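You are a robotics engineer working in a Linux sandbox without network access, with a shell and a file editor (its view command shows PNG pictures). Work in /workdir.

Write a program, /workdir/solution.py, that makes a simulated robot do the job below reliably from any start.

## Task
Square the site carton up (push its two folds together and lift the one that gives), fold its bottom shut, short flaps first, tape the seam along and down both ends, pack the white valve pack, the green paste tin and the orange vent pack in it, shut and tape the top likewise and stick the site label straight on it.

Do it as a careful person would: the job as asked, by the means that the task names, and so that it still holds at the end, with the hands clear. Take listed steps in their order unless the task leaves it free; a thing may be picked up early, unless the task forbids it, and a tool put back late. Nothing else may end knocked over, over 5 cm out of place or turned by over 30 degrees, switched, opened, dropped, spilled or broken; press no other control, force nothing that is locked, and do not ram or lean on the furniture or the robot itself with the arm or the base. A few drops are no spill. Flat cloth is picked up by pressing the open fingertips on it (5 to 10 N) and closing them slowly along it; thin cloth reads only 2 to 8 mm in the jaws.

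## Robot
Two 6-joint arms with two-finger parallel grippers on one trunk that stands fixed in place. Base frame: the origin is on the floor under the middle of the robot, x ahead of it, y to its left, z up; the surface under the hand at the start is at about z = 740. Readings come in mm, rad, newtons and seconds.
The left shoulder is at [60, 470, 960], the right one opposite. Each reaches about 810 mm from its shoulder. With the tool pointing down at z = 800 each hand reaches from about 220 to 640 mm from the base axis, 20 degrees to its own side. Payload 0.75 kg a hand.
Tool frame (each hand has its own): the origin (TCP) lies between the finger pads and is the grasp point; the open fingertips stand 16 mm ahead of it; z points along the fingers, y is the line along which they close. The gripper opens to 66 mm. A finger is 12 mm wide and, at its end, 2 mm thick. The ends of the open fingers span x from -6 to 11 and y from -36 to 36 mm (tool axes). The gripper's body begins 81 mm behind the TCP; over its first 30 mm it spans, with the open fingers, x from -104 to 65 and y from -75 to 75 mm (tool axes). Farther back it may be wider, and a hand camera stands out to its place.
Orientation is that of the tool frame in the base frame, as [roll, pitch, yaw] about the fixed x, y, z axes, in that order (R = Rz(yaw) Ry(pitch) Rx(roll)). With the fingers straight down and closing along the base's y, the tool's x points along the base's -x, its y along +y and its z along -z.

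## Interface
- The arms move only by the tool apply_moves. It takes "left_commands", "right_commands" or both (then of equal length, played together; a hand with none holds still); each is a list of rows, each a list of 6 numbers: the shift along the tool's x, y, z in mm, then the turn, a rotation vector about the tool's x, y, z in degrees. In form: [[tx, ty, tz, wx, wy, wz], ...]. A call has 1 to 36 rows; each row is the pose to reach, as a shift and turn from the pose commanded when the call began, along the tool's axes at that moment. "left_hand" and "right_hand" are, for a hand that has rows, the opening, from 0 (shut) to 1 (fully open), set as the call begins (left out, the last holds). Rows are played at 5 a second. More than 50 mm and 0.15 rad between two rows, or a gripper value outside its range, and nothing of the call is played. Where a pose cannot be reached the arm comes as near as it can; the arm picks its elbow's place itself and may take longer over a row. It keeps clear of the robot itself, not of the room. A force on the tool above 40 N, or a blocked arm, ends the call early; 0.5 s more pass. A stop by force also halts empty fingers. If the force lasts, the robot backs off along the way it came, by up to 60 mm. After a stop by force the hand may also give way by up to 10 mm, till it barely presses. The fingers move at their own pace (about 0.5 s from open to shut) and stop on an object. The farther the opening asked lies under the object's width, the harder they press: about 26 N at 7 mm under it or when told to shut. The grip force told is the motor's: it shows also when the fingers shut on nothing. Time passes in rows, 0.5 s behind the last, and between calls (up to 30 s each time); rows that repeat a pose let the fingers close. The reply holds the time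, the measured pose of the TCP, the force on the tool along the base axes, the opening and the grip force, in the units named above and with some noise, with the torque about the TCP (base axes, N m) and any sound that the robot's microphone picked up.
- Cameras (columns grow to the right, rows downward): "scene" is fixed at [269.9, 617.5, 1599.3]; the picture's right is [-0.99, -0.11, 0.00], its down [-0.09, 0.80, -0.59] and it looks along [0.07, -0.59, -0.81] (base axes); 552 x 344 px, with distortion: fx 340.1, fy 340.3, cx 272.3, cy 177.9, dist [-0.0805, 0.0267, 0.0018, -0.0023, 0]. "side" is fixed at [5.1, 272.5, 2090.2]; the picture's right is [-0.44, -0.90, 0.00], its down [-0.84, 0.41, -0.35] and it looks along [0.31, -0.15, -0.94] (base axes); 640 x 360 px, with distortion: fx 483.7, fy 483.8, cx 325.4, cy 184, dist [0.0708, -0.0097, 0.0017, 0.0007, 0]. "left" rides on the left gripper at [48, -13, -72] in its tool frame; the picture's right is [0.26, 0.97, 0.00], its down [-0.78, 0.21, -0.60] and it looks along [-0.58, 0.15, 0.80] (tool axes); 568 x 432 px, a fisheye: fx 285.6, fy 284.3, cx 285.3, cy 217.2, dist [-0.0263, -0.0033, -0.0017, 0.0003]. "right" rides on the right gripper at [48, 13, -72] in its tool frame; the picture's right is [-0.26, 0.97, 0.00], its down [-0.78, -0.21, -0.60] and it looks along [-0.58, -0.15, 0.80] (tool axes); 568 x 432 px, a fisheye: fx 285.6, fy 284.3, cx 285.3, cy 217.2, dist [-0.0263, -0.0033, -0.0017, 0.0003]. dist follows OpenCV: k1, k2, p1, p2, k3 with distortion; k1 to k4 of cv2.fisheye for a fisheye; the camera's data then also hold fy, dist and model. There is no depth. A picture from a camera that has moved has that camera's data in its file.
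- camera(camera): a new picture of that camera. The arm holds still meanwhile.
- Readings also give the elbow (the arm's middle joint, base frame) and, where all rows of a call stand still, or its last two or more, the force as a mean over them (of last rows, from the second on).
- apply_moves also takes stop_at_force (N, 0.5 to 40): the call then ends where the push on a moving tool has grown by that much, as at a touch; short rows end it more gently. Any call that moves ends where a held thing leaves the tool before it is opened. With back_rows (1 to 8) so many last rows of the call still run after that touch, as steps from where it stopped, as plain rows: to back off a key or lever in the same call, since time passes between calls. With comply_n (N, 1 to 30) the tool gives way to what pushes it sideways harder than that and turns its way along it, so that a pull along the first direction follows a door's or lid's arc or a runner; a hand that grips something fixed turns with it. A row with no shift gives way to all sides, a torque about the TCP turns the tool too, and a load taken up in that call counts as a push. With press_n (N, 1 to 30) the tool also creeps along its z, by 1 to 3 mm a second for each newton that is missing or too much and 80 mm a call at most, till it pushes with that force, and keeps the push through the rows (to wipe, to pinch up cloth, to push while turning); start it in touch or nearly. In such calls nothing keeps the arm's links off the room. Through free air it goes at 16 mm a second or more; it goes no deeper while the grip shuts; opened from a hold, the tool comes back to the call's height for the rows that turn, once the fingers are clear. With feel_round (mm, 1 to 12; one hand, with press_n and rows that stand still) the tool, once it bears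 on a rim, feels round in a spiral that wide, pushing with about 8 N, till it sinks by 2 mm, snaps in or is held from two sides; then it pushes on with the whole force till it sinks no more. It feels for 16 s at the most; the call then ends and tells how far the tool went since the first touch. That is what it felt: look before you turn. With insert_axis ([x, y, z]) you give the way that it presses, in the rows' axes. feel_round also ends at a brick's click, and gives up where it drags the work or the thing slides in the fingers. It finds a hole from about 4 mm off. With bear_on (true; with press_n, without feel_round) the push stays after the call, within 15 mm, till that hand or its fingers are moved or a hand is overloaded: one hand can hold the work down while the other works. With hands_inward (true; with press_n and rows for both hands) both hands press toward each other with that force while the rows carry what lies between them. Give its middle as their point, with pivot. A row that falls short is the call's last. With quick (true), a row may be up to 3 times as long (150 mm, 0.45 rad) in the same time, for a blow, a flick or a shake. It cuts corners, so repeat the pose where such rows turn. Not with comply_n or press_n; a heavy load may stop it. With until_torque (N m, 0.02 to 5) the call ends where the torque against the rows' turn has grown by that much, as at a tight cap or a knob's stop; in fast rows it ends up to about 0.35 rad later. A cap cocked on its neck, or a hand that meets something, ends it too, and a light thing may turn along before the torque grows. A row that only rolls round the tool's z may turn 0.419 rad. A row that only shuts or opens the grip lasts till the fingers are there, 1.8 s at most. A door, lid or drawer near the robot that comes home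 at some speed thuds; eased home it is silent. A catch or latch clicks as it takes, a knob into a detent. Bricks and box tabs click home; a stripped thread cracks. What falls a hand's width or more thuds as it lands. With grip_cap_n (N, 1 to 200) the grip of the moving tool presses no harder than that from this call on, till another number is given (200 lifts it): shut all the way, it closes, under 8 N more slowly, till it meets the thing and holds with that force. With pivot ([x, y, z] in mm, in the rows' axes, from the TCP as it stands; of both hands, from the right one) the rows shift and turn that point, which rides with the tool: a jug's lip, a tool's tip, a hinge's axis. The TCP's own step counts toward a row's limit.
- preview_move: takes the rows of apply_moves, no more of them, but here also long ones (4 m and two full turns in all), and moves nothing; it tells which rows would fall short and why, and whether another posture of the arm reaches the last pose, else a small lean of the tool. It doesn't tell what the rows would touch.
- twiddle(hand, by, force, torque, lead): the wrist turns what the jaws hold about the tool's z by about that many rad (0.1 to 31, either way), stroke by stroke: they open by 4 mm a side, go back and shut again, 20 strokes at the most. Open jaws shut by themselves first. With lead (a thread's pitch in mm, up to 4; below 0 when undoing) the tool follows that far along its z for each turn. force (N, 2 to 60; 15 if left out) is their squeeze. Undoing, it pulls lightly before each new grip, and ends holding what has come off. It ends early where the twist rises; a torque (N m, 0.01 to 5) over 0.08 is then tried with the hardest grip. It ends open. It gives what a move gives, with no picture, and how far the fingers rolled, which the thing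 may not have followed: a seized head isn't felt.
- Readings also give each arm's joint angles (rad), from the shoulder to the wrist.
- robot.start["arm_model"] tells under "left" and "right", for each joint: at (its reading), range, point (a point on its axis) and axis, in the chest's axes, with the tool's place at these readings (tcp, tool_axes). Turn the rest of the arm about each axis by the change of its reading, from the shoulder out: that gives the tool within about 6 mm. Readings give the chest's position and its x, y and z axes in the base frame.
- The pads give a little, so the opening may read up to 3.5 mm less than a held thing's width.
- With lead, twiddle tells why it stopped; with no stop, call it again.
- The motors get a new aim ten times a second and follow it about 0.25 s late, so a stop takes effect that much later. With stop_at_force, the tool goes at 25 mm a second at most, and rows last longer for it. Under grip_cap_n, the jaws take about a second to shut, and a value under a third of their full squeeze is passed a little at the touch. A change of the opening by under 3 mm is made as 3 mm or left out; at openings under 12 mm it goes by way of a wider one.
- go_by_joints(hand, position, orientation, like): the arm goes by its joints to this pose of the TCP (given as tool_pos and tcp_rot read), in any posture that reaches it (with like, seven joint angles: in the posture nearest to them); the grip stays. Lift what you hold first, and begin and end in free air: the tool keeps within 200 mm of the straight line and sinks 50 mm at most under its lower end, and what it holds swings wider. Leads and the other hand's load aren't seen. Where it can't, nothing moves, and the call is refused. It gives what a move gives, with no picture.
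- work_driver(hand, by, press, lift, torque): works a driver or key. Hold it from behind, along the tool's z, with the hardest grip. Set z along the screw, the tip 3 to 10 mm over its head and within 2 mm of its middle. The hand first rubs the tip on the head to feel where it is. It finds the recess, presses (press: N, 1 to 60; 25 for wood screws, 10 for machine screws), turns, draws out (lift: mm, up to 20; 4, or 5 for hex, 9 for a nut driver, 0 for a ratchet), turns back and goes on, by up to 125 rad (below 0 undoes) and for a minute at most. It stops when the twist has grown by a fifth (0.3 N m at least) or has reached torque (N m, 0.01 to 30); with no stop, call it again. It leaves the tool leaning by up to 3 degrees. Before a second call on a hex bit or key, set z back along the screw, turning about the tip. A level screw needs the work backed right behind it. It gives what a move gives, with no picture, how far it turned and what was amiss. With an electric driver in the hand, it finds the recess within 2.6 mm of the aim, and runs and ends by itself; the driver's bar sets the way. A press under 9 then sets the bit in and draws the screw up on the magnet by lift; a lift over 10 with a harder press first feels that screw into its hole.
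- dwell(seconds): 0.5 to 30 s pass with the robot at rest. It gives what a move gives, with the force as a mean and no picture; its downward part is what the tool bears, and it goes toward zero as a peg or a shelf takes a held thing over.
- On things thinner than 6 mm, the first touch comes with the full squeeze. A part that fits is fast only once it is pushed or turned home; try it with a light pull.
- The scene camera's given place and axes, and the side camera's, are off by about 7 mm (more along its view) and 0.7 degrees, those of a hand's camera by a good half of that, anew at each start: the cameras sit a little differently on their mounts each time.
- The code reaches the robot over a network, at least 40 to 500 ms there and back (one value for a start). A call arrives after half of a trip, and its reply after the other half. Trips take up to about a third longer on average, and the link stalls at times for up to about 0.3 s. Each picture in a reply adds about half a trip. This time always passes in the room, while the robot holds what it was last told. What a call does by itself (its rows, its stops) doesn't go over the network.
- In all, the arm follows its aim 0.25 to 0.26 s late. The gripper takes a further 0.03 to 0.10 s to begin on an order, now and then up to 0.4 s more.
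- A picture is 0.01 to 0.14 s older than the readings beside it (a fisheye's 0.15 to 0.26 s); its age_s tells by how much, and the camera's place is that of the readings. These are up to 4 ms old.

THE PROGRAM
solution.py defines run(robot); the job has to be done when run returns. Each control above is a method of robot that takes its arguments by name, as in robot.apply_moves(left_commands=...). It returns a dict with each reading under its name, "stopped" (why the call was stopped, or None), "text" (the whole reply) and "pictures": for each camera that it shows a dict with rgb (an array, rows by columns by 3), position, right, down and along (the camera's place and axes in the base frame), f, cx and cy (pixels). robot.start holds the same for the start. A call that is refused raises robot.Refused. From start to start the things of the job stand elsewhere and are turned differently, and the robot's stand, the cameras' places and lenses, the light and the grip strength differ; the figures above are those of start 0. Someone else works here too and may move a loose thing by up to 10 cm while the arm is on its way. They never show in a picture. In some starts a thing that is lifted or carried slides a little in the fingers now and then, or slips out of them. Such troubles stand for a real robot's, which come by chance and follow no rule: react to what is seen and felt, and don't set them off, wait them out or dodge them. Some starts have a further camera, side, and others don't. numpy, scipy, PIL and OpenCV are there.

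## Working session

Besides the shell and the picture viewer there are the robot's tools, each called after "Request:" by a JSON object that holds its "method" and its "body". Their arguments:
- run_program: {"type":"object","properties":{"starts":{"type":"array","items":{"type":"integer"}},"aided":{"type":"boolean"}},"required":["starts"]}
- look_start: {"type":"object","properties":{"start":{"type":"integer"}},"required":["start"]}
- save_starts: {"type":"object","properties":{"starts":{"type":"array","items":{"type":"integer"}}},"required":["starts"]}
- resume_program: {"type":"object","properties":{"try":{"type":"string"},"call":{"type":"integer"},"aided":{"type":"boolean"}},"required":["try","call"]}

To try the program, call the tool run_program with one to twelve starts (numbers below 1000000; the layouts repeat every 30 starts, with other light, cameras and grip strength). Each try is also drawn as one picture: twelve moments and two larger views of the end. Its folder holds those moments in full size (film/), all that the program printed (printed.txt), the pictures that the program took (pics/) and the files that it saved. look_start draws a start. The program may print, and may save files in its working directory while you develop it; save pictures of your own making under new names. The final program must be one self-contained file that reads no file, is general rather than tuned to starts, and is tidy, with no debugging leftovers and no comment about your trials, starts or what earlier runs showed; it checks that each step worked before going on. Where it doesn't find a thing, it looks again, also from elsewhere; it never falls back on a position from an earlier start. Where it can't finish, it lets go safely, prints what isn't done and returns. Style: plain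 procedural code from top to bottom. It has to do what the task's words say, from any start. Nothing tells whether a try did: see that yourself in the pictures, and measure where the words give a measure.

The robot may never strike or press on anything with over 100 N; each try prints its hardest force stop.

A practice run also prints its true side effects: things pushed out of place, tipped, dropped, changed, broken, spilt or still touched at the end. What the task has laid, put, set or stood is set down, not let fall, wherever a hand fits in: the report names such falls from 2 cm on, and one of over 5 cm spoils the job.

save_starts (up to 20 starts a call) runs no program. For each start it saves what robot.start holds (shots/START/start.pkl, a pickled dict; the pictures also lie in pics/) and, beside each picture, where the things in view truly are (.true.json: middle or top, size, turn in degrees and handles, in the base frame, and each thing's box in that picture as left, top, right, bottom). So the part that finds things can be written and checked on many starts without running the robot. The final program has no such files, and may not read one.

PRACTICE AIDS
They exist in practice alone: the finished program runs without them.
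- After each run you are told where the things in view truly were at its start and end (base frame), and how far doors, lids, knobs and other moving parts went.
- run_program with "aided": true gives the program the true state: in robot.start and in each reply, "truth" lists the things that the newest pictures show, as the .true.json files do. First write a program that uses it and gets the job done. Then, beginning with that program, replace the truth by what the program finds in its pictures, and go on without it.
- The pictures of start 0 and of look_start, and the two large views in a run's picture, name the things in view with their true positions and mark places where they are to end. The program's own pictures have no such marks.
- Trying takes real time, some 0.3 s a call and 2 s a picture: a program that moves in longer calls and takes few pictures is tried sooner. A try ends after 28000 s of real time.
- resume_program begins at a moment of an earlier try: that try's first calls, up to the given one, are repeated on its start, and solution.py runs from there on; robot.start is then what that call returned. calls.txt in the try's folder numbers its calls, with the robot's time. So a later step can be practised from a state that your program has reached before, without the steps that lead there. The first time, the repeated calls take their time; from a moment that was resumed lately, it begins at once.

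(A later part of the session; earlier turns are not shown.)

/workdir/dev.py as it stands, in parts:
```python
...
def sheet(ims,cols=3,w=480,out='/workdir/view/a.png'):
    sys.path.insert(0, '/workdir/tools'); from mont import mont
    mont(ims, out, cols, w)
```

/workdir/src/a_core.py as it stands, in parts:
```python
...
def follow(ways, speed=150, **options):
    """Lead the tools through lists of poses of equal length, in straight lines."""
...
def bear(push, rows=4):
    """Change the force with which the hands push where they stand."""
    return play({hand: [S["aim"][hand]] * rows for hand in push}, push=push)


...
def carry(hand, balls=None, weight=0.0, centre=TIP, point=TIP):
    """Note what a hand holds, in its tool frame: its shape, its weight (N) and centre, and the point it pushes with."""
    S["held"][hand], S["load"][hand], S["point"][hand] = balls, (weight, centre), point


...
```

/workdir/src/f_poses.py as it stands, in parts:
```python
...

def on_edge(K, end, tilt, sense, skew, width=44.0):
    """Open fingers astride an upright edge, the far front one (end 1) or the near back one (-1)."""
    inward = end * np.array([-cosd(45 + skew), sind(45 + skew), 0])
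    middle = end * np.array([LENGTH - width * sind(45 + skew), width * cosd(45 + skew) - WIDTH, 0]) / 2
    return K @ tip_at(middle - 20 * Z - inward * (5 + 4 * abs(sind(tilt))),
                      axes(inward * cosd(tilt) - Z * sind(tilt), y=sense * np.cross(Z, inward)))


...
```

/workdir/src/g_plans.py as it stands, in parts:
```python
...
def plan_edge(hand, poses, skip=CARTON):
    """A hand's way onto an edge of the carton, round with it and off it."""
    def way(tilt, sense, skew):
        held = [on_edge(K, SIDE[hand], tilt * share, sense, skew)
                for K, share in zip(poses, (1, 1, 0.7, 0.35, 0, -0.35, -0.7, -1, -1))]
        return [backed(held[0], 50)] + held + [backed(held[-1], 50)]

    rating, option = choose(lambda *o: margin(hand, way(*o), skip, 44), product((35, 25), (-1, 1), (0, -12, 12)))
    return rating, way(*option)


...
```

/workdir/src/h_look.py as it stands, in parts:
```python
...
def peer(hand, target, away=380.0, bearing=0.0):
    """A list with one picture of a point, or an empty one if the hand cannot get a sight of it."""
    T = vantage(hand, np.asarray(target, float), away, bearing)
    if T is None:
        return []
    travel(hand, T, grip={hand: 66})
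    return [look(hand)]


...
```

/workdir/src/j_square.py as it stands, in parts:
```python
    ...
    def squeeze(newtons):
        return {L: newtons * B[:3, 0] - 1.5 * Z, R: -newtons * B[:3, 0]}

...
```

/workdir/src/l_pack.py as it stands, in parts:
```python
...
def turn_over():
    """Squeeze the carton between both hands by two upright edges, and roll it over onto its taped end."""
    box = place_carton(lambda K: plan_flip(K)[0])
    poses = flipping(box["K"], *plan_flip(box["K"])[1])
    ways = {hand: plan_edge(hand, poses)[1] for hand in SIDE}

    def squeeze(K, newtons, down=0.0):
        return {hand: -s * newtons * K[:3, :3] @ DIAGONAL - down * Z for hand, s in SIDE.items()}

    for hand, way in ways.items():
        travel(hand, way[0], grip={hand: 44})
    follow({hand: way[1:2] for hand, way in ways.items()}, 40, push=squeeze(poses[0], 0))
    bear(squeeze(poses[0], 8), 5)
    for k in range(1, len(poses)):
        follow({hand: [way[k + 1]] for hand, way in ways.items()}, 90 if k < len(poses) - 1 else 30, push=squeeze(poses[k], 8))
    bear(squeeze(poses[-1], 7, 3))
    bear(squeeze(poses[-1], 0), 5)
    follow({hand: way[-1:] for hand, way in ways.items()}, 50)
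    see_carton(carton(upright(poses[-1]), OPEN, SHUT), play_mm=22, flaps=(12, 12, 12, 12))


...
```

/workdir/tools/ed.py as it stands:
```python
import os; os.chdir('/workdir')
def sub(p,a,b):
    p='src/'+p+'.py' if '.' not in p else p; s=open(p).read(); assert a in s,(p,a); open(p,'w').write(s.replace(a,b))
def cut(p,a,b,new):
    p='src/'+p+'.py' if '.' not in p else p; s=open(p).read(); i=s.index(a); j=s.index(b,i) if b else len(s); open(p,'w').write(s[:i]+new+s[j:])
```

```bash
cd /workdir; grep turn_over runs/060_start4/log.txt | cut -c1-200; ls runs/064_start2/pics | head -30
```

```text
 397    turn_over:16 L lag[-1.1 -0.3 -0.4] F[-4.  5.  4.] w44.0 R lag[-0.3 -1.  -0.2] F[ 2. -0.  2.] w43.7 K[ 1. -0.  1.][ 0. -0.  0.] up[90. nan 90. 90.] sh-0
 399    turn_over:17 L lag[-2.9 -2.7 -0.1] F[-6.  8.  3.] w44.4 R lag[-3.4  6.1 -0.7] F[ 6. -6.  2.] w44.0 K[-2.  2.  1.][-0.  0.  1.] up[90. 90. 90. nan] sh-0
 401    turn_over:19 L lag[-6.1 -2.6 -4. ] F[-0.  4. -6.] w44.8 R lag[-3.5  7.3 -1.6] F[ 1. -4. -5.] w44.0 K[-4.  2. 39.][-1. -0.  1.] up[90. 90. 90. nan] sh-0
 403    turn_over:19 L lag[-8.  -4.6 -4.6] F[-2.  4. -4.] w44.8 R lag[-3.2  6.4 -1. ] F[10. -4. -4.] w44.0 K[-6. 25. 61.][10. -9. -8.] up[0. 1. 0. 1.] sh-0
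 405    turn_over:19 L lag[-7.5 -4.1 -2.1] F[0. 3. 3.] w44.4 R lag[-5.3  6.6 -1.3] F[-0. -4.  2.] w44.0 K[18. 14. 70.][ 3. -8. -4.] up[0. 1. 0. 1.] sh-0
 407    turn_over:19 L lag[-8.1 -4.5 -2.7] F[-6.  9.  2.] w44.4 R lag[-3.4  7.  -1.5] F[-6. -4.  3.] w44.4 K[-25.  10.  36.][ -7. -17.  -0.] up[ 0.  1. 90. 90.] sh-0
 409    turn_over:19 L lag[-6.3 -3.9 -4.2] F[-1.  4. -6.] w44.4 R lag[-2.6  7.  -0.1] F[ 1. -4. -4.] w44.0 K[ 6. 18. 28.][-2.  5.  1.] up[1. 0. 1. 0.] sh-0
 411    turn_over:19 L lag[-3.4 -2.5 -3.6] F[ 7. -2. -4.] w44.4 R lag[-3.2  6.8 -0.2] F[10. -4.  0.] w44.4 K[-24.  23.  37.][ 6. 10. 11.] up[1. 0. 1. 0.] sh-0
 413    turn_over:19 L lag[-2.7 -2.9 -0.4] F[-6. 12.  1.] w44.0 R lag[-3.8  6.1  0.7] F[ 2. -5.  2.] w44.4 K[-15.  19. -30.][ 1.  0. 11.] up[1. 0. 1. 0.] sh-0
 415    turn_over:19 L lag[-2.7 -2.4  2.4] F[-6. 12.  6.] w44.8 R lag[-4.4  6.8  2.2] F[-3. -7.  5.] w44.8 K[-20.  21. -14.][ -7. -13.  11.] up[nan nan nan nan] sh-0
 417    turn_over:20 L lag[-2.3 -3.   2.1] F[-4. 10.  7.] w44.8 R lag[-4.4  6.5  0.5] F[-6. -6.  7.] w44.8 K[ -4.  14. -14.][ 7. 13. 11.] up[nan nan nan nan] sh-0
 419    turn_over:21 L lag[-1.8 -2.4  0.4] F[-3.  3.  3.] w44.0 R lag[-1.1  1.4 -0.5] F[-3.  1.  2.] w43.7 K[-19.  20. -14.][ -7. -13.  11.] up[nan nan nan nan] sh-0
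 421    turn_over:22 L lag[0. 0. 0.] F[ 5. -6. -6.] w44.0 R lag[0. 0. 0.] F[-1.  1. -5.] w43.7 K[-19.  20. -14.][ -7. -13.  11.] up[nan nan nan nan] sh-0
 430 turn_over share 0.94 K [ 397. -128.  792.] -113 err [ 1.  -1.   0.4] [-0. -0.  0.] upper [-2.  1.  1. -0.] true [0. 1. 0. 0.] shear -0/-0
416_scene.json
416_scene.png
418_scene.json
418_scene.png
420_scene.json
420_scene.png
423_scene.json
423_scene.png
424_scene.json
424_scene.png
426_scene.json
426_scene.png
428_scene.json
428_scene.png
430_scene.json
430_scene.png
432_scene.json
432_scene.png
434_scene.json
434_scene.png
```

```bash
cd /workdir; cat > /tmp/e.py <<'E'
import sys; sys.path.insert(0,'/workdir/tools')
from ed import *
cut('l_pack','    bear(squeeze(poses[0], 8), 5)','    follow({hand: way[-1:]','''    bear(squeeze(poses[0], 15), 5)
    for hand in SIDE:
        carry(hand, np.zeros((0, 4)))
    for k in range(1, len(poses)):
        follow({hand: [way[k + 1]] for hand, way in ways.items()}, 90 if k < len(poses) - 1 else 30, push=squeeze(poses[k], 15))
    for hand in SIDE:
        carry(hand)
    bear(squeeze(poses[-1], 7, 3))
    bear(squeeze(poses[-1], 0), 5)
''')
E
python3 /tmp/e.py
```

```text
(no output)
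```

Request:
{"method": "resume_program", "body": {"try": "063_start2", "call": 363, "aided": true}}

```text
start 2: the program ran to its end; ended at 929 s after 10 calls; force stops 0; side effects: site carton is still touched; site carton right is still touched; site carton back is still touched; site carton left is still touched; picture: runs/065_start2/film.png
truly, at the start (base frame, mm): site carton middle [440.0, -182.0, 742.0], turned -64.0 degrees; white valve pack middle [422.0, 49.0, 759.0], turned -157.0 degrees; site carton inside top [400.0, -202.0, 818.0], turned -64.0 degrees; green paste tin middle [297.0, 72.0, 758.0], turned 47.0 degrees; orange vent pack middle [311.0, 218.0, 756.0], turned 43.0 degrees; site label middle [556.0, 100.0, 815.0], turned -59.0 degrees; site carton left bottom flap middle [348.0, -188.0, 748.0], turned to 0.0 degrees (shut 90.0, open 0.0); site carton left wall middle [425.0, -150.0, 748.0], turned to 2.0 degrees (shut 90.0, open 0.0); site carton front bottom flap middle [361.0, -221.0, 742.0], turned to 0.0 degrees (shut 90.0, open 0.0); site carton left top flap middle [501.0, -113.0, 748.0], turned to 0.0 degrees (shut 90.0, open 0.0); site carton front top flap middle [520.0, -142.0, 742.0], turned to 0.0 degrees (shut 90.0, open 0.0); site carton back bottom flap middle [427.0, -356.0, 751.0], turned to 0.0 degrees (shut 90.0, open 0.0); site carton back wall middle [507.0, -316.0, 751.0], turned to 178.0 degrees (shut 90.0, open 0.0); label feeder middle [578.0, 113.0, 777.0], turned -59.0 degrees; site carton back top flap middle [586.0, -277.0, 751.0], turned to 0.0 degrees (shut 90.0, open 0.0); blue tape gun middle [469.0, -557.0, 769.0], turned 29.0 degrees
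truly, at the end (base frame, mm): site carton middle [345.0, -185.0, 965.0], turned -40.0 degrees; white valve pack middle [420.0, 125.0, 759.0], turned 178.0 degrees; site carton inside top [382.0, -126.0, 1020.0], turned -40.0 degrees; green paste tin middle [424.0, 215.0, 758.0], turned 45.0 degrees; orange vent pack middle [311.0, 218.0, 756.0], turned 43.0 degrees; site label middle [556.0, 100.0, 815.0], turned -59.0 degrees; site carton right wall middle [477.0, -197.0, 996.0], turned to 90.0 degrees (shut 90.0, open 0.0); site carton left wall middle [309.0, -54.0, 958.0], turned to 90.0 degrees (shut 90.0, open 0.0); site carton right top flap middle [496.0, -196.0, 914.0], turned to 0.0 degrees (shut 90.0, open 0.0); site carton left bottom flap middle [327.0, -79.0, 1010.0], turned to 90.0 degrees (shut 90.0, open 0.0); site carton right bottom flap middle [437.0, -173.0, 1035.0], turned to 90.0 degrees (shut 90.0, open 0.0); site carton back wall middle [440.0, -67.0, 989.0], turned to 90.0 degrees (shut 90.0, open 0.0); site carton left top flap middle [329.0, -53.0, 875.0], turned to -0.0 degrees (shut 90.0, open 0.0); site carton back bottom flap middle [405.0, -96.0, 1032.0], turned to 90.3 degrees (shut 90.0, open 0.0); site carton front top flap middle [366.0, -183.0, 879.0], turned to 1.3 degrees (shut 90.0, open 0.0); site carton front bottom flap middle [357.0, -156.0, 1020.0], turned to 90.2 degrees (shut 90.0, open 0.0)
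truly, parts that move: site carton left bottom flap turns from 90 (shut) to 0 (open) degrees: 0 at the start, 0 to 90 on the way, 90 at the end; site carton left wall turns from 90 (shut) to 0 (open) degrees: 2 at the start, 2 to 90.3 on the way, 90 at the end; site carton front bottom flap turns from 90 (shut) to 0 (open) degrees: 0 at the start, 0 to 90.2 on the way, 90.2 at the end; site carton left top flap turns from 90 (shut) to 0 (open) degrees: 0 at the start, 0 to 0 on the way, -0 at the end; site carton front top flap turns from 90 (shut) to 0 (open) degrees: 0 at the start, 0 to 1.4 on the way, 1.3 at the end; site carton back bottom flap turns from 90 (shut) to 0 (open) degrees: 0 at the start, 0 to 90.3 on the way, 90.3 at the end; site carton back wall turns from 90 (shut) to 0 (open) degrees: 178 at the start, 89.7 to 178 on the way, 90 at the end; site carton back top flap turns from 90 (shut) to 0 (open) degrees: 0 at the start, 0 to 0.2 on the way, 0.2 at the end
```

```bash
cd /workdir; cut -c1-200 runs/065_start2/log.txt
```

```text
 353 == 6 turn it over t=885
 359 place_carton share 0.87 K [ 407. -140.  866.] -33 err [ 0.2 -0.2  0.2] [-0.   0.   0.2] upper [90. 90. 90. 90.] true [90. 90. 90. 90.] shear 1/0
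 365    turn_over:16 L lag[0.2 0.3 0.5] F[-4.  6.  3.] w44.4 R lag[-0.9 -0.5  0.4] F[-0. -1.  4.] w43.8 K[ 0. -0.  0.][0. 0. 0.] up[90. 90. 90. 90.] sh0
 367    turn_over:17 L lag[-4.6 -4.9  1.8] F[-2.  8. -4.] w44.0 R lag[-3.8  5.8  0.1] F[  4. -12.   2.] w44.7 K[-4. -0.  0.][0. 0. 1.] up[90. 90. 90. 90.] sh0
 369    turn_over:21 L lag[-7.1 -3.  -4.2] F[-3.  9. -5.] w44.2 R lag[-4.4  8.3 -0.6] F[  3. -10.  -5.] w44.7 K[-5.  3. 37.][-1.  0.  2.] up[90. 90. 90. 90.] sh0
 371    turn_over:21 L lag[-13.9  -8.6  -2. ] F[-2. 10. -6.] w44.7 R lag[-3.2  5.7  0.5] F[11. -9. -3.] w45.1 K[-10.   3.  77.][-7. -8. -6.] up[90.  0. -0.  1.] sh0
 372   [stopped: stopped in row 6 (right hand): the held thing left the tool; the commanded pose is now the turn_over ]
 372 FAILED Trouble('stopped in row 6 (right hand): the held thing left the tool; the commanded pose is now the measured one') play:289 < follow:329 < turn_over:21 < go:141
```

```bash
cd /workdir; python3 - <<'E'
import pickle
for tr,ns in(('063_start2',range(363,371)),('065_start2',range(363,373)),('060_start4',range(396,416))):
    for n in ns:
        k,r=pickle.load(open(f'runs/{tr}/replies/{n}.pkl','rb'))
        if k!='camera': print(tr,n,r['clock'],r['left_grip_width'],r['left_finger_force'],r['right_grip_width'],r['right_finger_force'])
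E
grep -h "held thing" runs/0[0-5]*/printed.txt runs/0[56]*/log.txt | cut -c1-140 | sort | uniq | head -20; grep -l "held thing" runs/*/printed.txt runs/*/log.txt
```

```text
063_start2 363 913.4 44.4 0.0 43.8 0.0
063_start2 364 916.1 44.4 0.2 43.8 0.2
063_start2 365 918.5 44.2 2.1 44.0 1.0
063_start2 366 920.4 44.2 2.2 44.0 1.5
063_start2 367 922.6 44.4 2.4 44.4 2.1
063_start2 368 925.0 43.8 0.4 43.8 0.2
063_start2 369 928.3 43.8 0.0 43.8 0.1
063_start2 370 932.5 43.8 0.1 43.8 0.0
065_start2 363 913.4 44.4 0.0 43.8 0.0
065_start2 364 916.6 44.4 0.0 43.8 0.0
065_start2 366 919.1 44.0 4.3 44.7 2.5
065_start2 368 921.6 44.2 4.4 44.7 4.0
065_start2 370 925.0 44.7 1.4 45.1 4.8
065_start2 372 928.2 42.9 0.8 44.0 1.3
060_start4 396 754.7 44.0 0.0 43.7 0.0
060_start4 398 756.7 44.4 1.0 44.0 0.7
060_start4 400 758.7 44.8 1.2 44.0 0.6
060_start4 402 761.1 44.8 2.1 44.0 0.9
060_start4 404 765.3 44.4 0.3 44.0 1.1
060_start4 406 769.5 44.4 0.8 44.4 0.7
060_start4 408 773.8 44.4 0.9 44.0 1.0
060_start4 410 778.0 44.4 0.7 44.4 1.6
060_start4 412 780.6 44.0 0.3 44.4 1.4
060_start4 414 783.8 44.8 1.4 44.8 1.9
  89   [stopped: stopped in row 14 (left hand): the held thing left the tool; the commanded pose is now the move_good/travel ]
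  89 Mishap: stopped in row 14 (left hand): the held thing left the tool; the commanded pose is now the measured one
  [call 255 stopped: stopped in row 5 (right hand): the held thing left the tool; the commanded pose is now the measured  ]
  [call 257 stopped: stopped in row 4 (right hand): the held thing left the tool; the commanded pose is now the measured  ]
  [call 258 stopped: stopped in row 3 (right hand): the held thing left the tool; the commanded pose is now the measured  ]
  [call 381 stopped: stopped in row 4 (right hand): the held thing left the tool; the commanded pose is now the measured  ]
  [call 396 stopped: stopped in row 4 (right hand): the held thing left the tool; the commanded pose is now the measured  ]
  [call 398 stopped: stopped in row 16 (left hand): the held thing left the tool; the commanded pose is now the measured  ]
 368   [stopped: stopped in row 5 (right hand): the held thing left the tool; the commanded pose is now the attempt/turn_over ]
 370   [stopped: stopped in row 7 (left hand): the held thing left the tool; the commanded pose is now the  turn_over ]
 372   [stopped: stopped in row 6 (right hand): the held thing left the tool; the commanded pose is now the turn_over ]
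 372 FAILED Trouble('stopped in row 6 (right hand): the held thing left the tool; the commanded pose is now the measured one') play:289 < fo
dev.Trouble: the left arm was stopped on its way: stopped in row 5 (right hand): the held thing left the tool; the commanded pose is now the
start [275.5, 0.6, 1269.1] [414.8, -235.1, 933.5] stopped in row 5 (right hand): the held thing left the tool; the commanded pose is now the
runs/031_start4/printed.txt
runs/032_start4/printed.txt
runs/033_start4/printed.txt
runs/042_start4/printed.txt
runs/043_start4/printed.txt
runs/063_start2/log.txt
runs/064_start2/log.txt
runs/065_start2/log.txt
```

```bash
cd /workdir; cat > /tmp/e.py <<'E'
import sys; sys.path.insert(0,'/workdir/tools')
from ed import *
sub('l_pack','''90 if k < len(poses) - 1 else 30, push=squeeze(poses[k], 15))''','''90 if k < len(poses) - 1 else 30,
               push=squeeze(poses[k], 15), grip={hand: 44 + 0.2 * k for hand in SIDE})''')
E
python3 /tmp/e.py
```

```text
(no output)
```

Request:
{"method": "resume_program", "body": {"try": "063_start2", "call": 363, "aided": true}}

```text
start 2: the program ran to its end; ended at 929 s after 10 calls; force stops 0; side effects: none; picture: runs/066_start2/film.png
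truly, at the start (base frame, mm): site carton middle [440.0, -182.0, 742.0], turned -64.0 degrees; white valve pack middle [422.0, 49.0, 759.0], turned -157.0 degrees; site carton inside top [400.0, -202.0, 818.0], turned -64.0 degrees; green paste tin middle [297.0, 72.0, 758.0], turned 47.0 degrees; orange vent pack middle [311.0, 218.0, 756.0], turned 43.0 degrees; site label middle [556.0, 100.0, 815.0], turned -59.0 degrees; site carton left bottom flap middle [348.0, -188.0, 748.0], turned to 0.0 degrees (shut 90.0, open 0.0); site carton left wall middle [425.0, -150.0, 748.0], turned to 2.0 degrees (shut 90.0, open 0.0); site carton front bottom flap middle [361.0, -221.0, 742.0], turned to 0.0 degrees (shut 90.0, open 0.0); site carton left top flap middle [501.0, -113.0, 748.0], turned to 0.0 degrees (shut 90.0, open 0.0); site carton front top flap middle [520.0, -142.0, 742.0], turned to 0.0 degrees (shut 90.0, open 0.0); site carton back bottom flap middle [427.0, -356.0, 751.0], turned to 0.0 degrees (shut 90.0, open 0.0); site carton back wall middle [507.0, -316.0, 751.0], turned to 178.0 degrees (shut 90.0, open 0.0); label feeder middle [578.0, 113.0, 777.0], turned -59.0 degrees; site carton back top flap middle [586.0, -277.0, 751.0], turned to 0.0 degrees (shut 90.0, open 0.0); blue tape gun middle [469.0, -557.0, 769.0], turned 29.0 degrees
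truly, at the end (base frame, mm): site carton middle [390.0, -167.0, 866.0], turned -27.0 degrees; white valve pack middle [420.0, 125.0, 759.0], turned 178.0 degrees; site carton inside top [425.0, -99.0, 911.0], turned -27.0 degrees; green paste tin middle [424.0, 215.0, 758.0], turned 45.0 degrees; orange vent pack middle [311.0, 218.0, 756.0], turned 43.0 degrees; site label middle [556.0, 100.0, 815.0], turned -59.0 degrees; site carton left bottom flap middle [359.0, -65.0, 913.0], turned to 90.0 degrees (shut 90.0, open 0.0); site carton back bottom flap middle [442.0, -64.0, 917.0], turned to 90.3 degrees (shut 90.0, open 0.0); site carton left wall middle [325.0, -48.0, 866.0], turned to 90.4 degrees (shut 90.0, open 0.0); site carton front bottom flap middle [408.0, -133.0, 917.0], turned to 90.2 degrees (shut 90.0, open 0.0); site carton back wall middle [459.0, -30.0, 866.0], turned to 89.6 degrees (shut 90.0, open 0.0); site carton right bottom flap middle [490.0, -133.0, 913.0], turned to 90.0 degrees (shut 90.0, open 0.0); site carton right wall middle [524.0, -149.0, 866.0], turned to 90.4 degrees (shut 90.0, open 0.0); site carton left top flap middle [325.0, -48.0, 782.0], turned to -0.0 degrees (shut 90.0, open 0.0); site carton front top flap middle [391.0, -167.0, 778.0], turned to 1.3 degrees (shut 90.0, open 0.0); site carton back top flap middle [459.0, -31.0, 778.0], turned to 1.4 degrees (shut 90.0, open 0.0)
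truly, parts that move: site carton left bottom flap turns from 90 (shut) to 0 (open) degrees: 0 at the start, 0 to 90 on the way, 90 at the end; site carton left wall turns from 90 (shut) to 0 (open) degrees: 2 at the start, 2 to 90.4 on the way, 90.4 at the end; site carton front bottom flap turns from 90 (shut) to 0 (open) degrees: 0 at the start, 0 to 90.2 on the way, 90.2 at the end; site carton left top flap turns from 90 (shut) to 0 (open) degrees: 0 at the start, 0 to 0 on the way, -0 at the end; site carton front top flap turns from 90 (shut) to 0 (open) degrees: 0 at the start, 0 to 1.4 on the way, 1.3 at the end; site carton back bottom flap turns from 90 (shut) to 0 (open) degrees: 0 at the start, 0 to 90.3 on the way, 90.3 at the end; site carton back wall turns from 90 (shut) to 0 (open) degrees: 178 at the start, 89.6 to 178 on the way, 89.6 at the end; site carton back top flap turns from 90 (shut) to 0 (open) degrees: 0 at the start, 0 to 1.4 on the way, 1.4 at the end
```

```bash
cd /workdir; cut -c1-200 runs/066_start2/log.txt
```

```text
 353 == 6 turn it over t=885
 359 place_carton share 0.87 K [ 407. -140.  866.] -33 err [ 0.2 -0.2  0.2] [-0.   0.   0.2] upper [90. 90. 90. 90.] true [90. 90. 90. 90.] shear 1/0
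 365    turn_over:16 L lag[0.2 0.3 0.5] F[-4.  6.  3.] w44.4 R lag[-0.9 -0.5  0.4] F[-0. -1.  4.] w43.8 K[ 0. -0.  0.][0. 0. 0.] up[90. 90. 90. 90.] sh0
 367    turn_over:17 L lag[-4.3 -3.7  1.2] F[-3. 10. -4.] w44.0 R lag[-4.   6.4  0.5] F[  3. -11.   2.] w44.4 K[-5.  0.  0.][0. 0. 1.] up[90. 90. 90. 90.] sh0
 369    turn_over:21 L lag[-7.1 -2.6 -4.5] F[-3.  9. -5.] w44.0 R lag[-4.6  8.4 -1. ] F[  3. -10.  -5.] w44.7 K[-5.  3. 37.][-1.  0.  1.] up[90. 90. 90. 90.] sh0
 371    turn_over:21 L lag[-12.9  -7.4  -3.9] F[-3. 10. -6.] w45.8 R lag[-3.4  6.9  0.1] F[10. -9. -3.] w45.1 K[-10.   4.  76.][-7. -8. -6.] up[90.  0. -0.  1.] sh0
 372   [stopped: stopped in row 6 (right hand): the held thing left the tool; the commanded pose is now the turn_over ]
 372 FAILED Trouble('stopped in row 6 (right hand): the held thing left the tool; the commanded pose is now the measured one') play:289 < follow:329 < turn_over:21 < go:141
```

```bash
cd /workdir; cat > /tmp/e.py <<'E'
import sys; sys.path.insert(0,'/workdir/tools')
from ed import *
sub('l_pack','''90 if k < len(poses) - 1 else 30,
               push=squeeze(poses[k], 15), grip={hand: 44 + 0.2 * k for hand in SIDE})''','''90 if k < len(poses) - 1 else 30, push=squeeze(poses[k], 15))''')
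sub('l_pack','grip={hand: 44})','grip={hand: 66})')
sub('l_pack','40, push=squeeze(poses[0], 0))','40, push=squeeze(poses[0], 0),grip={L:66,R:66})')
sub('f_poses','width=44.0','width=66.0')
sub('g_plans','way(*o), skip, 44)','way(*o), skip, 66)')
E
python3 /tmp/e.py
```

```text
(no output)
```

Request:
{"method": "resume_program", "body": {"try": "063_start2", "call": 363, "aided": true}}

```text
start 2: the program ran to its end; ended at 981 s after 34 calls; force stops 0; side effects: none; picture: runs/067_start2/film.png
truly, at the start (base frame, mm): site carton middle [440.0, -182.0, 742.0], turned -64.0 degrees; white valve pack middle [422.0, 49.0, 759.0], turned -157.0 degrees; site carton inside top [400.0, -202.0, 818.0], turned -64.0 degrees; green paste tin middle [297.0, 72.0, 758.0], turned 47.0 degrees; orange vent pack middle [311.0, 218.0, 756.0], turned 43.0 degrees; site label middle [556.0, 100.0, 815.0], turned -59.0 degrees; site carton left bottom flap middle [348.0, -188.0, 748.0], turned to 0.0 degrees (shut 90.0, open 0.0); site carton left wall middle [425.0, -150.0, 748.0], turned to 2.0 degrees (shut 90.0, open 0.0); site carton front bottom flap middle [361.0, -221.0, 742.0], turned to 0.0 degrees (shut 90.0, open 0.0); site carton left top flap middle [501.0, -113.0, 748.0], turned to 0.0 degrees (shut 90.0, open 0.0); site carton front top flap middle [520.0, -142.0, 742.0], turned to 0.0 degrees (shut 90.0, open 0.0); site carton back bottom flap middle [427.0, -356.0, 751.0], turned to 0.0 degrees (shut 90.0, open 0.0); site carton back wall middle [507.0, -316.0, 751.0], turned to 178.0 degrees (shut 90.0, open 0.0); label feeder middle [578.0, 113.0, 777.0], turned -59.0 degrees; site carton back top flap middle [586.0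, -277.0, 751.0], turned to 0.0 degrees (shut 90.0, open 0.0); blue tape gun middle [469.0, -557.0, 769.0], turned 29.0 degrees
truly, at the end (base frame, mm): site carton middle [470.0, -153.0, 792.0], turned -114.0 degrees; white valve pack middle [420.0, 125.0, 759.0], turned 178.0 degrees; site carton inside top [400.0, -122.0, 748.0], turned -114.0 degrees; green paste tin middle [424.0, 215.0, 758.0], turned 45.0 degrees; orange vent pack middle [311.0, 218.0, 756.0], turned 43.0 degrees; site label middle [556.0, 100.0, 815.0], turned -59.0 degrees; site carton right top flap middle [355.0, -224.0, 877.0], turned to 0.0 degrees (shut 90.0, open 0.0); site carton back top flap middle [330.0, -91.0, 881.0], turned to 0.1 degrees (shut 90.0, open 0.0); site carton left top flap middle [445.0, -19.0, 877.0], turned to -0.0 degrees (shut 90.0, open 0.0); site carton front top flap middle [469.0, -152.0, 881.0], turned to 1.2 degrees (shut 90.0, open 0.0); site carton right wall middle [355.0, -224.0, 792.0], turned to 90.0 degrees (shut 90.0, open 0.0); site carton back wall middle [330.0, -91.0, 792.0], turned to 90.0 degrees (shut 90.0, open 0.0); site carton left wall middle [445.0, -19.0, 792.0], turned to 90.0 degrees (shut 90.0, open 0.0); site carton right bottom flap middle [370.0, -189.0, 746.0], turned to 89.9 degrees (shut 90.0, open 0.0); site carton left bottom flap middle [430.0, -54.0, 746.0], turned to 89.9 degrees (shut 90.0, open 0.0); site carton back bottom flap middle [365.0, -106.0, 742.0], turned to 90.2 degrees (shut 90.0, open 0.0)
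truly, parts that move: site carton left bottom flap turns from 90 (shut) to 0 (open) degrees: 0 at the start, 0 to 90 on the way, 89.9 at the end; site carton left wall turns from 90 (shut) to 0 (open) degrees: 2 at the start, 2 to 90.3 on the way, 90 at the end; site carton front bottom flap turns from 90 (shut) to 0 (open) degrees: 0 at the start, 0 to 90.2 on the way, 90.1 at the end; site carton left top flap turns from 90 (shut) to 0 (open) degrees: 0 at the start, 0 to 0 on the way, -0 at the end; site carton front top flap turns from 90 (shut) to 0 (open) degrees: 0 at the start, 0 to 1.4 on the way, 1.2 at the end; site carton back bottom flap turns from 90 (shut) to 0 (open) degrees: 0 at the start, 0 to 90.3 on the way, 90.2 at the end; site carton back wall turns from 90 (shut) to 0 (open) degrees: 178 at the start, 89.7 to 178 on the way, 90 at the end; site carton back top flap turns from 90 (shut) to 0 (open) degrees: 0 at the start, 0 to 0.2 on the way, 0.1 at the end
```

```bash
cd /workdir; cut -c1-200 runs/067_start2/log.txt; python3 - <<'E'
import pickle,os
for n in range(363,390):
    if os.path.exists(f'/workdir/runs/067_start2/replies/{n}.pkl'):
        k,r=pickle.load(open(f'/workdir/runs/067_start2/replies/{n}.pkl','rb'))
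        if k!='camera': print(n,r['left_finger_force'],r['right_finger_force'],end='; ')
E
```

```text
 353 == 6 turn it over t=885
 359 place_carton share 0.87 K [ 407. -140.  866.] -33 err [ 0.2 -0.2  0.2] [-0.   0.   0.2] upper [90. 90. 90. 90.] true [90. 90. 90. 90.] shear 1/0
 365    turn_over:16 L lag[-0.4  0.2  0.7] F[-4.  6.  2.] w65.6 R lag[-0.1 -0.4  1. ] F[ 1. -1.  4.] w65.8 K[ 0. -0.  0.][0. 0. 0.] up[90. 90. 90. 90.] sh0
 367    turn_over:17 L lag[-5.5 -5.1  2. ] F[-4. 10. -3.] w66.0 R lag[-3.4  6.4  0.8] F[  3. -11.   2.] w66.0 K[-4.  0.  1.][-0.  0.  2.] up[90. 90. 90. 90.] sh0
 369    turn_over:21 L lag[-8.  -3.7 -4.6] F[-3.  8. -5.] w66.0 R lag[-4.3  8.1 -0.2] F[  4. -10.  -5.] w66.0 K[-6.  2. 36.][-2.  0.  3.] up[90. 90. 90. 90.] sh0
 371    turn_over:21 L lag[-10.1  -5.8  -3.8] F[-2. 10. -5.] w66.0 R lag[-3.9  6.4 -0.1] F[11. -9. -3.] w66.0 K[-9.  5. 77.][-7. -7. -7.] up[90.  0. -0.  1.] sh0
 373    turn_over:21 L lag[-11.6  -6.   -3.3] F[-2. 10.  2.] w66.0 R lag[-5.1  7.3 -0.6] F[  1. -11.   3.] w66.0 K[13.  7. 64.][ 3. -6. -4.] up[nan  0. 90. 90.] sh0
 375    turn_over:21 L lag[-10.   -5.7  -4.2] F[-8. 15.  0.] w66.0 R lag[-3.8  7.   1.4] F[ -2. -11.   4.] w66.0 K[-41.  -8.  61.][-15.   9.   0.] up[ 0.  0. 90. 90.] sh0
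 377    turn_over:21 L lag[-5.5 -3.2 -7.8] F[-0.  8. -7.] w66.0 R lag[-3.8  7.8  1.5] F[  6. -12.  -4.] w66.0 K[10. 19. 43.][10.  7. -2.] up[ 1. -0.  0.  0.] sh0
 379    turn_over:21 L lag[ 0.6  0.2 -1.4] F[ 6.  3. -4.] w66.0 R lag[-5.4  9.2 -0.4] F[11. -9. -3.] w66.0 K[ 8.  7. 40.][ -7. -13.   9.] up[ 1. -0.  0.  0.] sh0
 381    turn_over:21 L lag[-0.5  0.1  1.7] F[-4. 17.  3.] w66.0 R lag[-7.7  8.5 -0. ] F[  0. -10.   2.] w66.0 K[-11.  14. -29.][ 1. -0.  8.] up[ 1. -0.  0.  0.] sh0
 383    turn_over:21 L lag[-0.4 -0.5  2. ] F[-4. 16.  5.] w66.0 R lag[-8.4  8.5  2. ] F[ -6. -14.   6.] w66.0 K[-11.  13. -24.][ 0. -0.  8.] up[nan nan nan nan] sh0
 385    turn_over:24 L lag[ 0.2  0.7 -0.7] F[-0.  3.  4.] w65.8 R lag[-6.8  8.1 -0.4] F[-1. -3.  4.] w66.0 K[-10.  14. -25.][-0.  0.  8.] up[nan nan nan nan] sh0
 387    turn_over:25 L lag[ 0.6  1.  -1.1] F[ 3. -3. -2.] w65.6 R lag[-0.5 -0.3 -0.7] F[-2. -0. -4.] w65.8 K[-10.  13. -25.][ 0. -0.  9.] up[nan nan nan nan] sh0
 389    turn_over:26 L lag[0. 0. 0.] F[ 4. -7. -6.] w65.6 R lag[0. 0. 0.] F[ 0.  0. -5.] w65.8 K[-10.  13. -25.][ 0. -0.  9.] up[nan nan nan nan] sh0
 397 turn_over share 0.90 K [ 397. -126.  792.] -115 err [-0.3 -0.8  0.7] [-0.  -0.   0.4] upper [-2.  1.  0. -0.] true [ 0.  1. -0.  0.] shear -0/0
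 397 CHECKPOINT s2_7 067_start2 397
 397 END t=980
363 0.0 0.0; 364 0.0 0.0; 366 1.7 0.7; 368 1.6 2.0; 370 1.1 1.3; 372 1.5 1.4; 374 1.5 1.1; 376 1.4 1.2; 378 1.6 1.2; 380 1.8 1.3; 382 1.6 1.3; 384 0.7 1.0; 386 0.5 0.1; 388 0.0 0.0; 
```

```bash
cd /workdir; sed -n '313,345p' runs/063_start2/trace.txt | cut -c1-110; cat > /tmp/v.py <<'E'
import sys; sys.path.insert(0,'/workdir')
from dev import *
box,views,a,k,s,truth,n=pickle.load(open('/workdir/runs/063_start2/fit359.pkl','rb')); S.update(s)
sheet([cv2.rotate(v['rgb'][:,:,::-1],cv2.ROTATE_180) for v in views],2,568)
E
python3 /tmp/v.py
```

```text
313 camera tape_seam:134 right 
314 apply_ tape_seam:135  L4 [344. -88. 934.] F[-2.  7. 14.] w35.9 
315 apply_ roll:121  R7 [ 569. -230. 1056.] F[15.  4. -1.] w21.8 
316 apply_ roll:121  R8 [ 558. -223. 1057.] F[15.  3. -2.] w21.8 
317 apply_ roll:121  R14 [ 555. -218. 1062.] F[-5. -5. -7.] w22.9 
318 apply_ roll:121  R15 [ 550. -215. 1131.] F[-5. -4. -5.] w22.9 heard: rip, rip
319 apply_ roll:121  R26 [ 533. -201. 1134.] F[15.  4.  4.] w22.4 
320 apply_ roll:121  R15 [ 526. -203. 1130.] F[15.  5.  1.] w22.0 
321 apply_ roll:121  R20 [ 443. -152. 1136.] F[9. 5. 4.] w21.8 heard: rip, rip
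322 apply_ roll:121  R19 [ 365. -104. 1125.] F[6. 5. 2.] w21.8 heard: rip, rip, rip
323 apply_ tape_seam:142  L4 [344. -89. 935.] F[ 1. -2. -2.] w36.1 
324 apply_ tape_seam:143  L5 [327. -78. 945.] F[  4. -12.  -2.] w36.1 
325 apply_ travel:152  L6 [411.  16. 967.] F[  4. -10.  -3.] w20.0 
326 apply_ travel:152  L22 [410. 106. 956.] F[-0. -1. -5.] w20.0 
327 apply_ travel:152  L14 [ 430.  -35. 1247.] F[-9.  9. -7.] w20.0 
328 apply_ travel:152  L12 [441. -74. 955.] F[-6.  5.  0.] w20.0 
329 apply_ press_down:84  L6 [443. -77. 934.] F[ 2. -0.  3.] w20.0 
330 apply_ press_down:85  L4 [442. -76. 930.] F[-7.  6. 14.] w20.0 
331 apply_ roll:121  R26 [ 266.  -42. 1104.] F[ 0. -7. -1.] w21.8 heard: rip, rip, rip
332 apply_ roll:121  R22 [ 194.    2. 1063.] F[ 2. -9.  1.] w22.0 heard: rip, rip
333 apply_ roll:121  R7 [ 186.    6. 1061.] F[ 0. -4. -4.] w21.8 heard: rip
334 apply_ roll:121  R8 [ 170.   17. 1052.] F[ 2. -9. -6.] w21.8 
335 apply_ roll:121  R7 [ 170.   17. 1040.] F[-0.  0. -0.] w21.8 
336 apply_ roll:121  R6 [ 177.   13. 1038.] F[-4.  2. -1.] w22.0 
337 apply_ roll:121  R15 [174.  15. 979.] F[-5.  3. -1.] w22.0 heard: rip
338 apply_ roll:121  R4 [167.  18. 974.] F[-1.  8. -7.] w22.0 
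339 apply_ roll:121  R9 [142.  35. 983.] F[  3. -10.  -4.] w22.0 
340 apply_ ease_off:89  L4 [444. -77. 932.] F[10. -8. -0.] w20.0 
341 apply_ withdraw:165  L6 [445. -78. 967.] F[ 2. -2. -5.] w20.0 
342 apply_ withdraw:165  R7 [ 143.   34. 1037.] F[-0.  3. -9.] w22.0 
343 apply_ travel:152  L20 [ 348.  536. 1103.] F[6. 2. 4.] w65.6 
344 apply_ travel:152  R11 [ 187.    6. 1214.] F[-0.  3. -7.] w22.0 heard: snap
345 apply_ travel:152  R31 [ 477. -444. 1394.] F[ 8. -1.  4.] w21.8 
```

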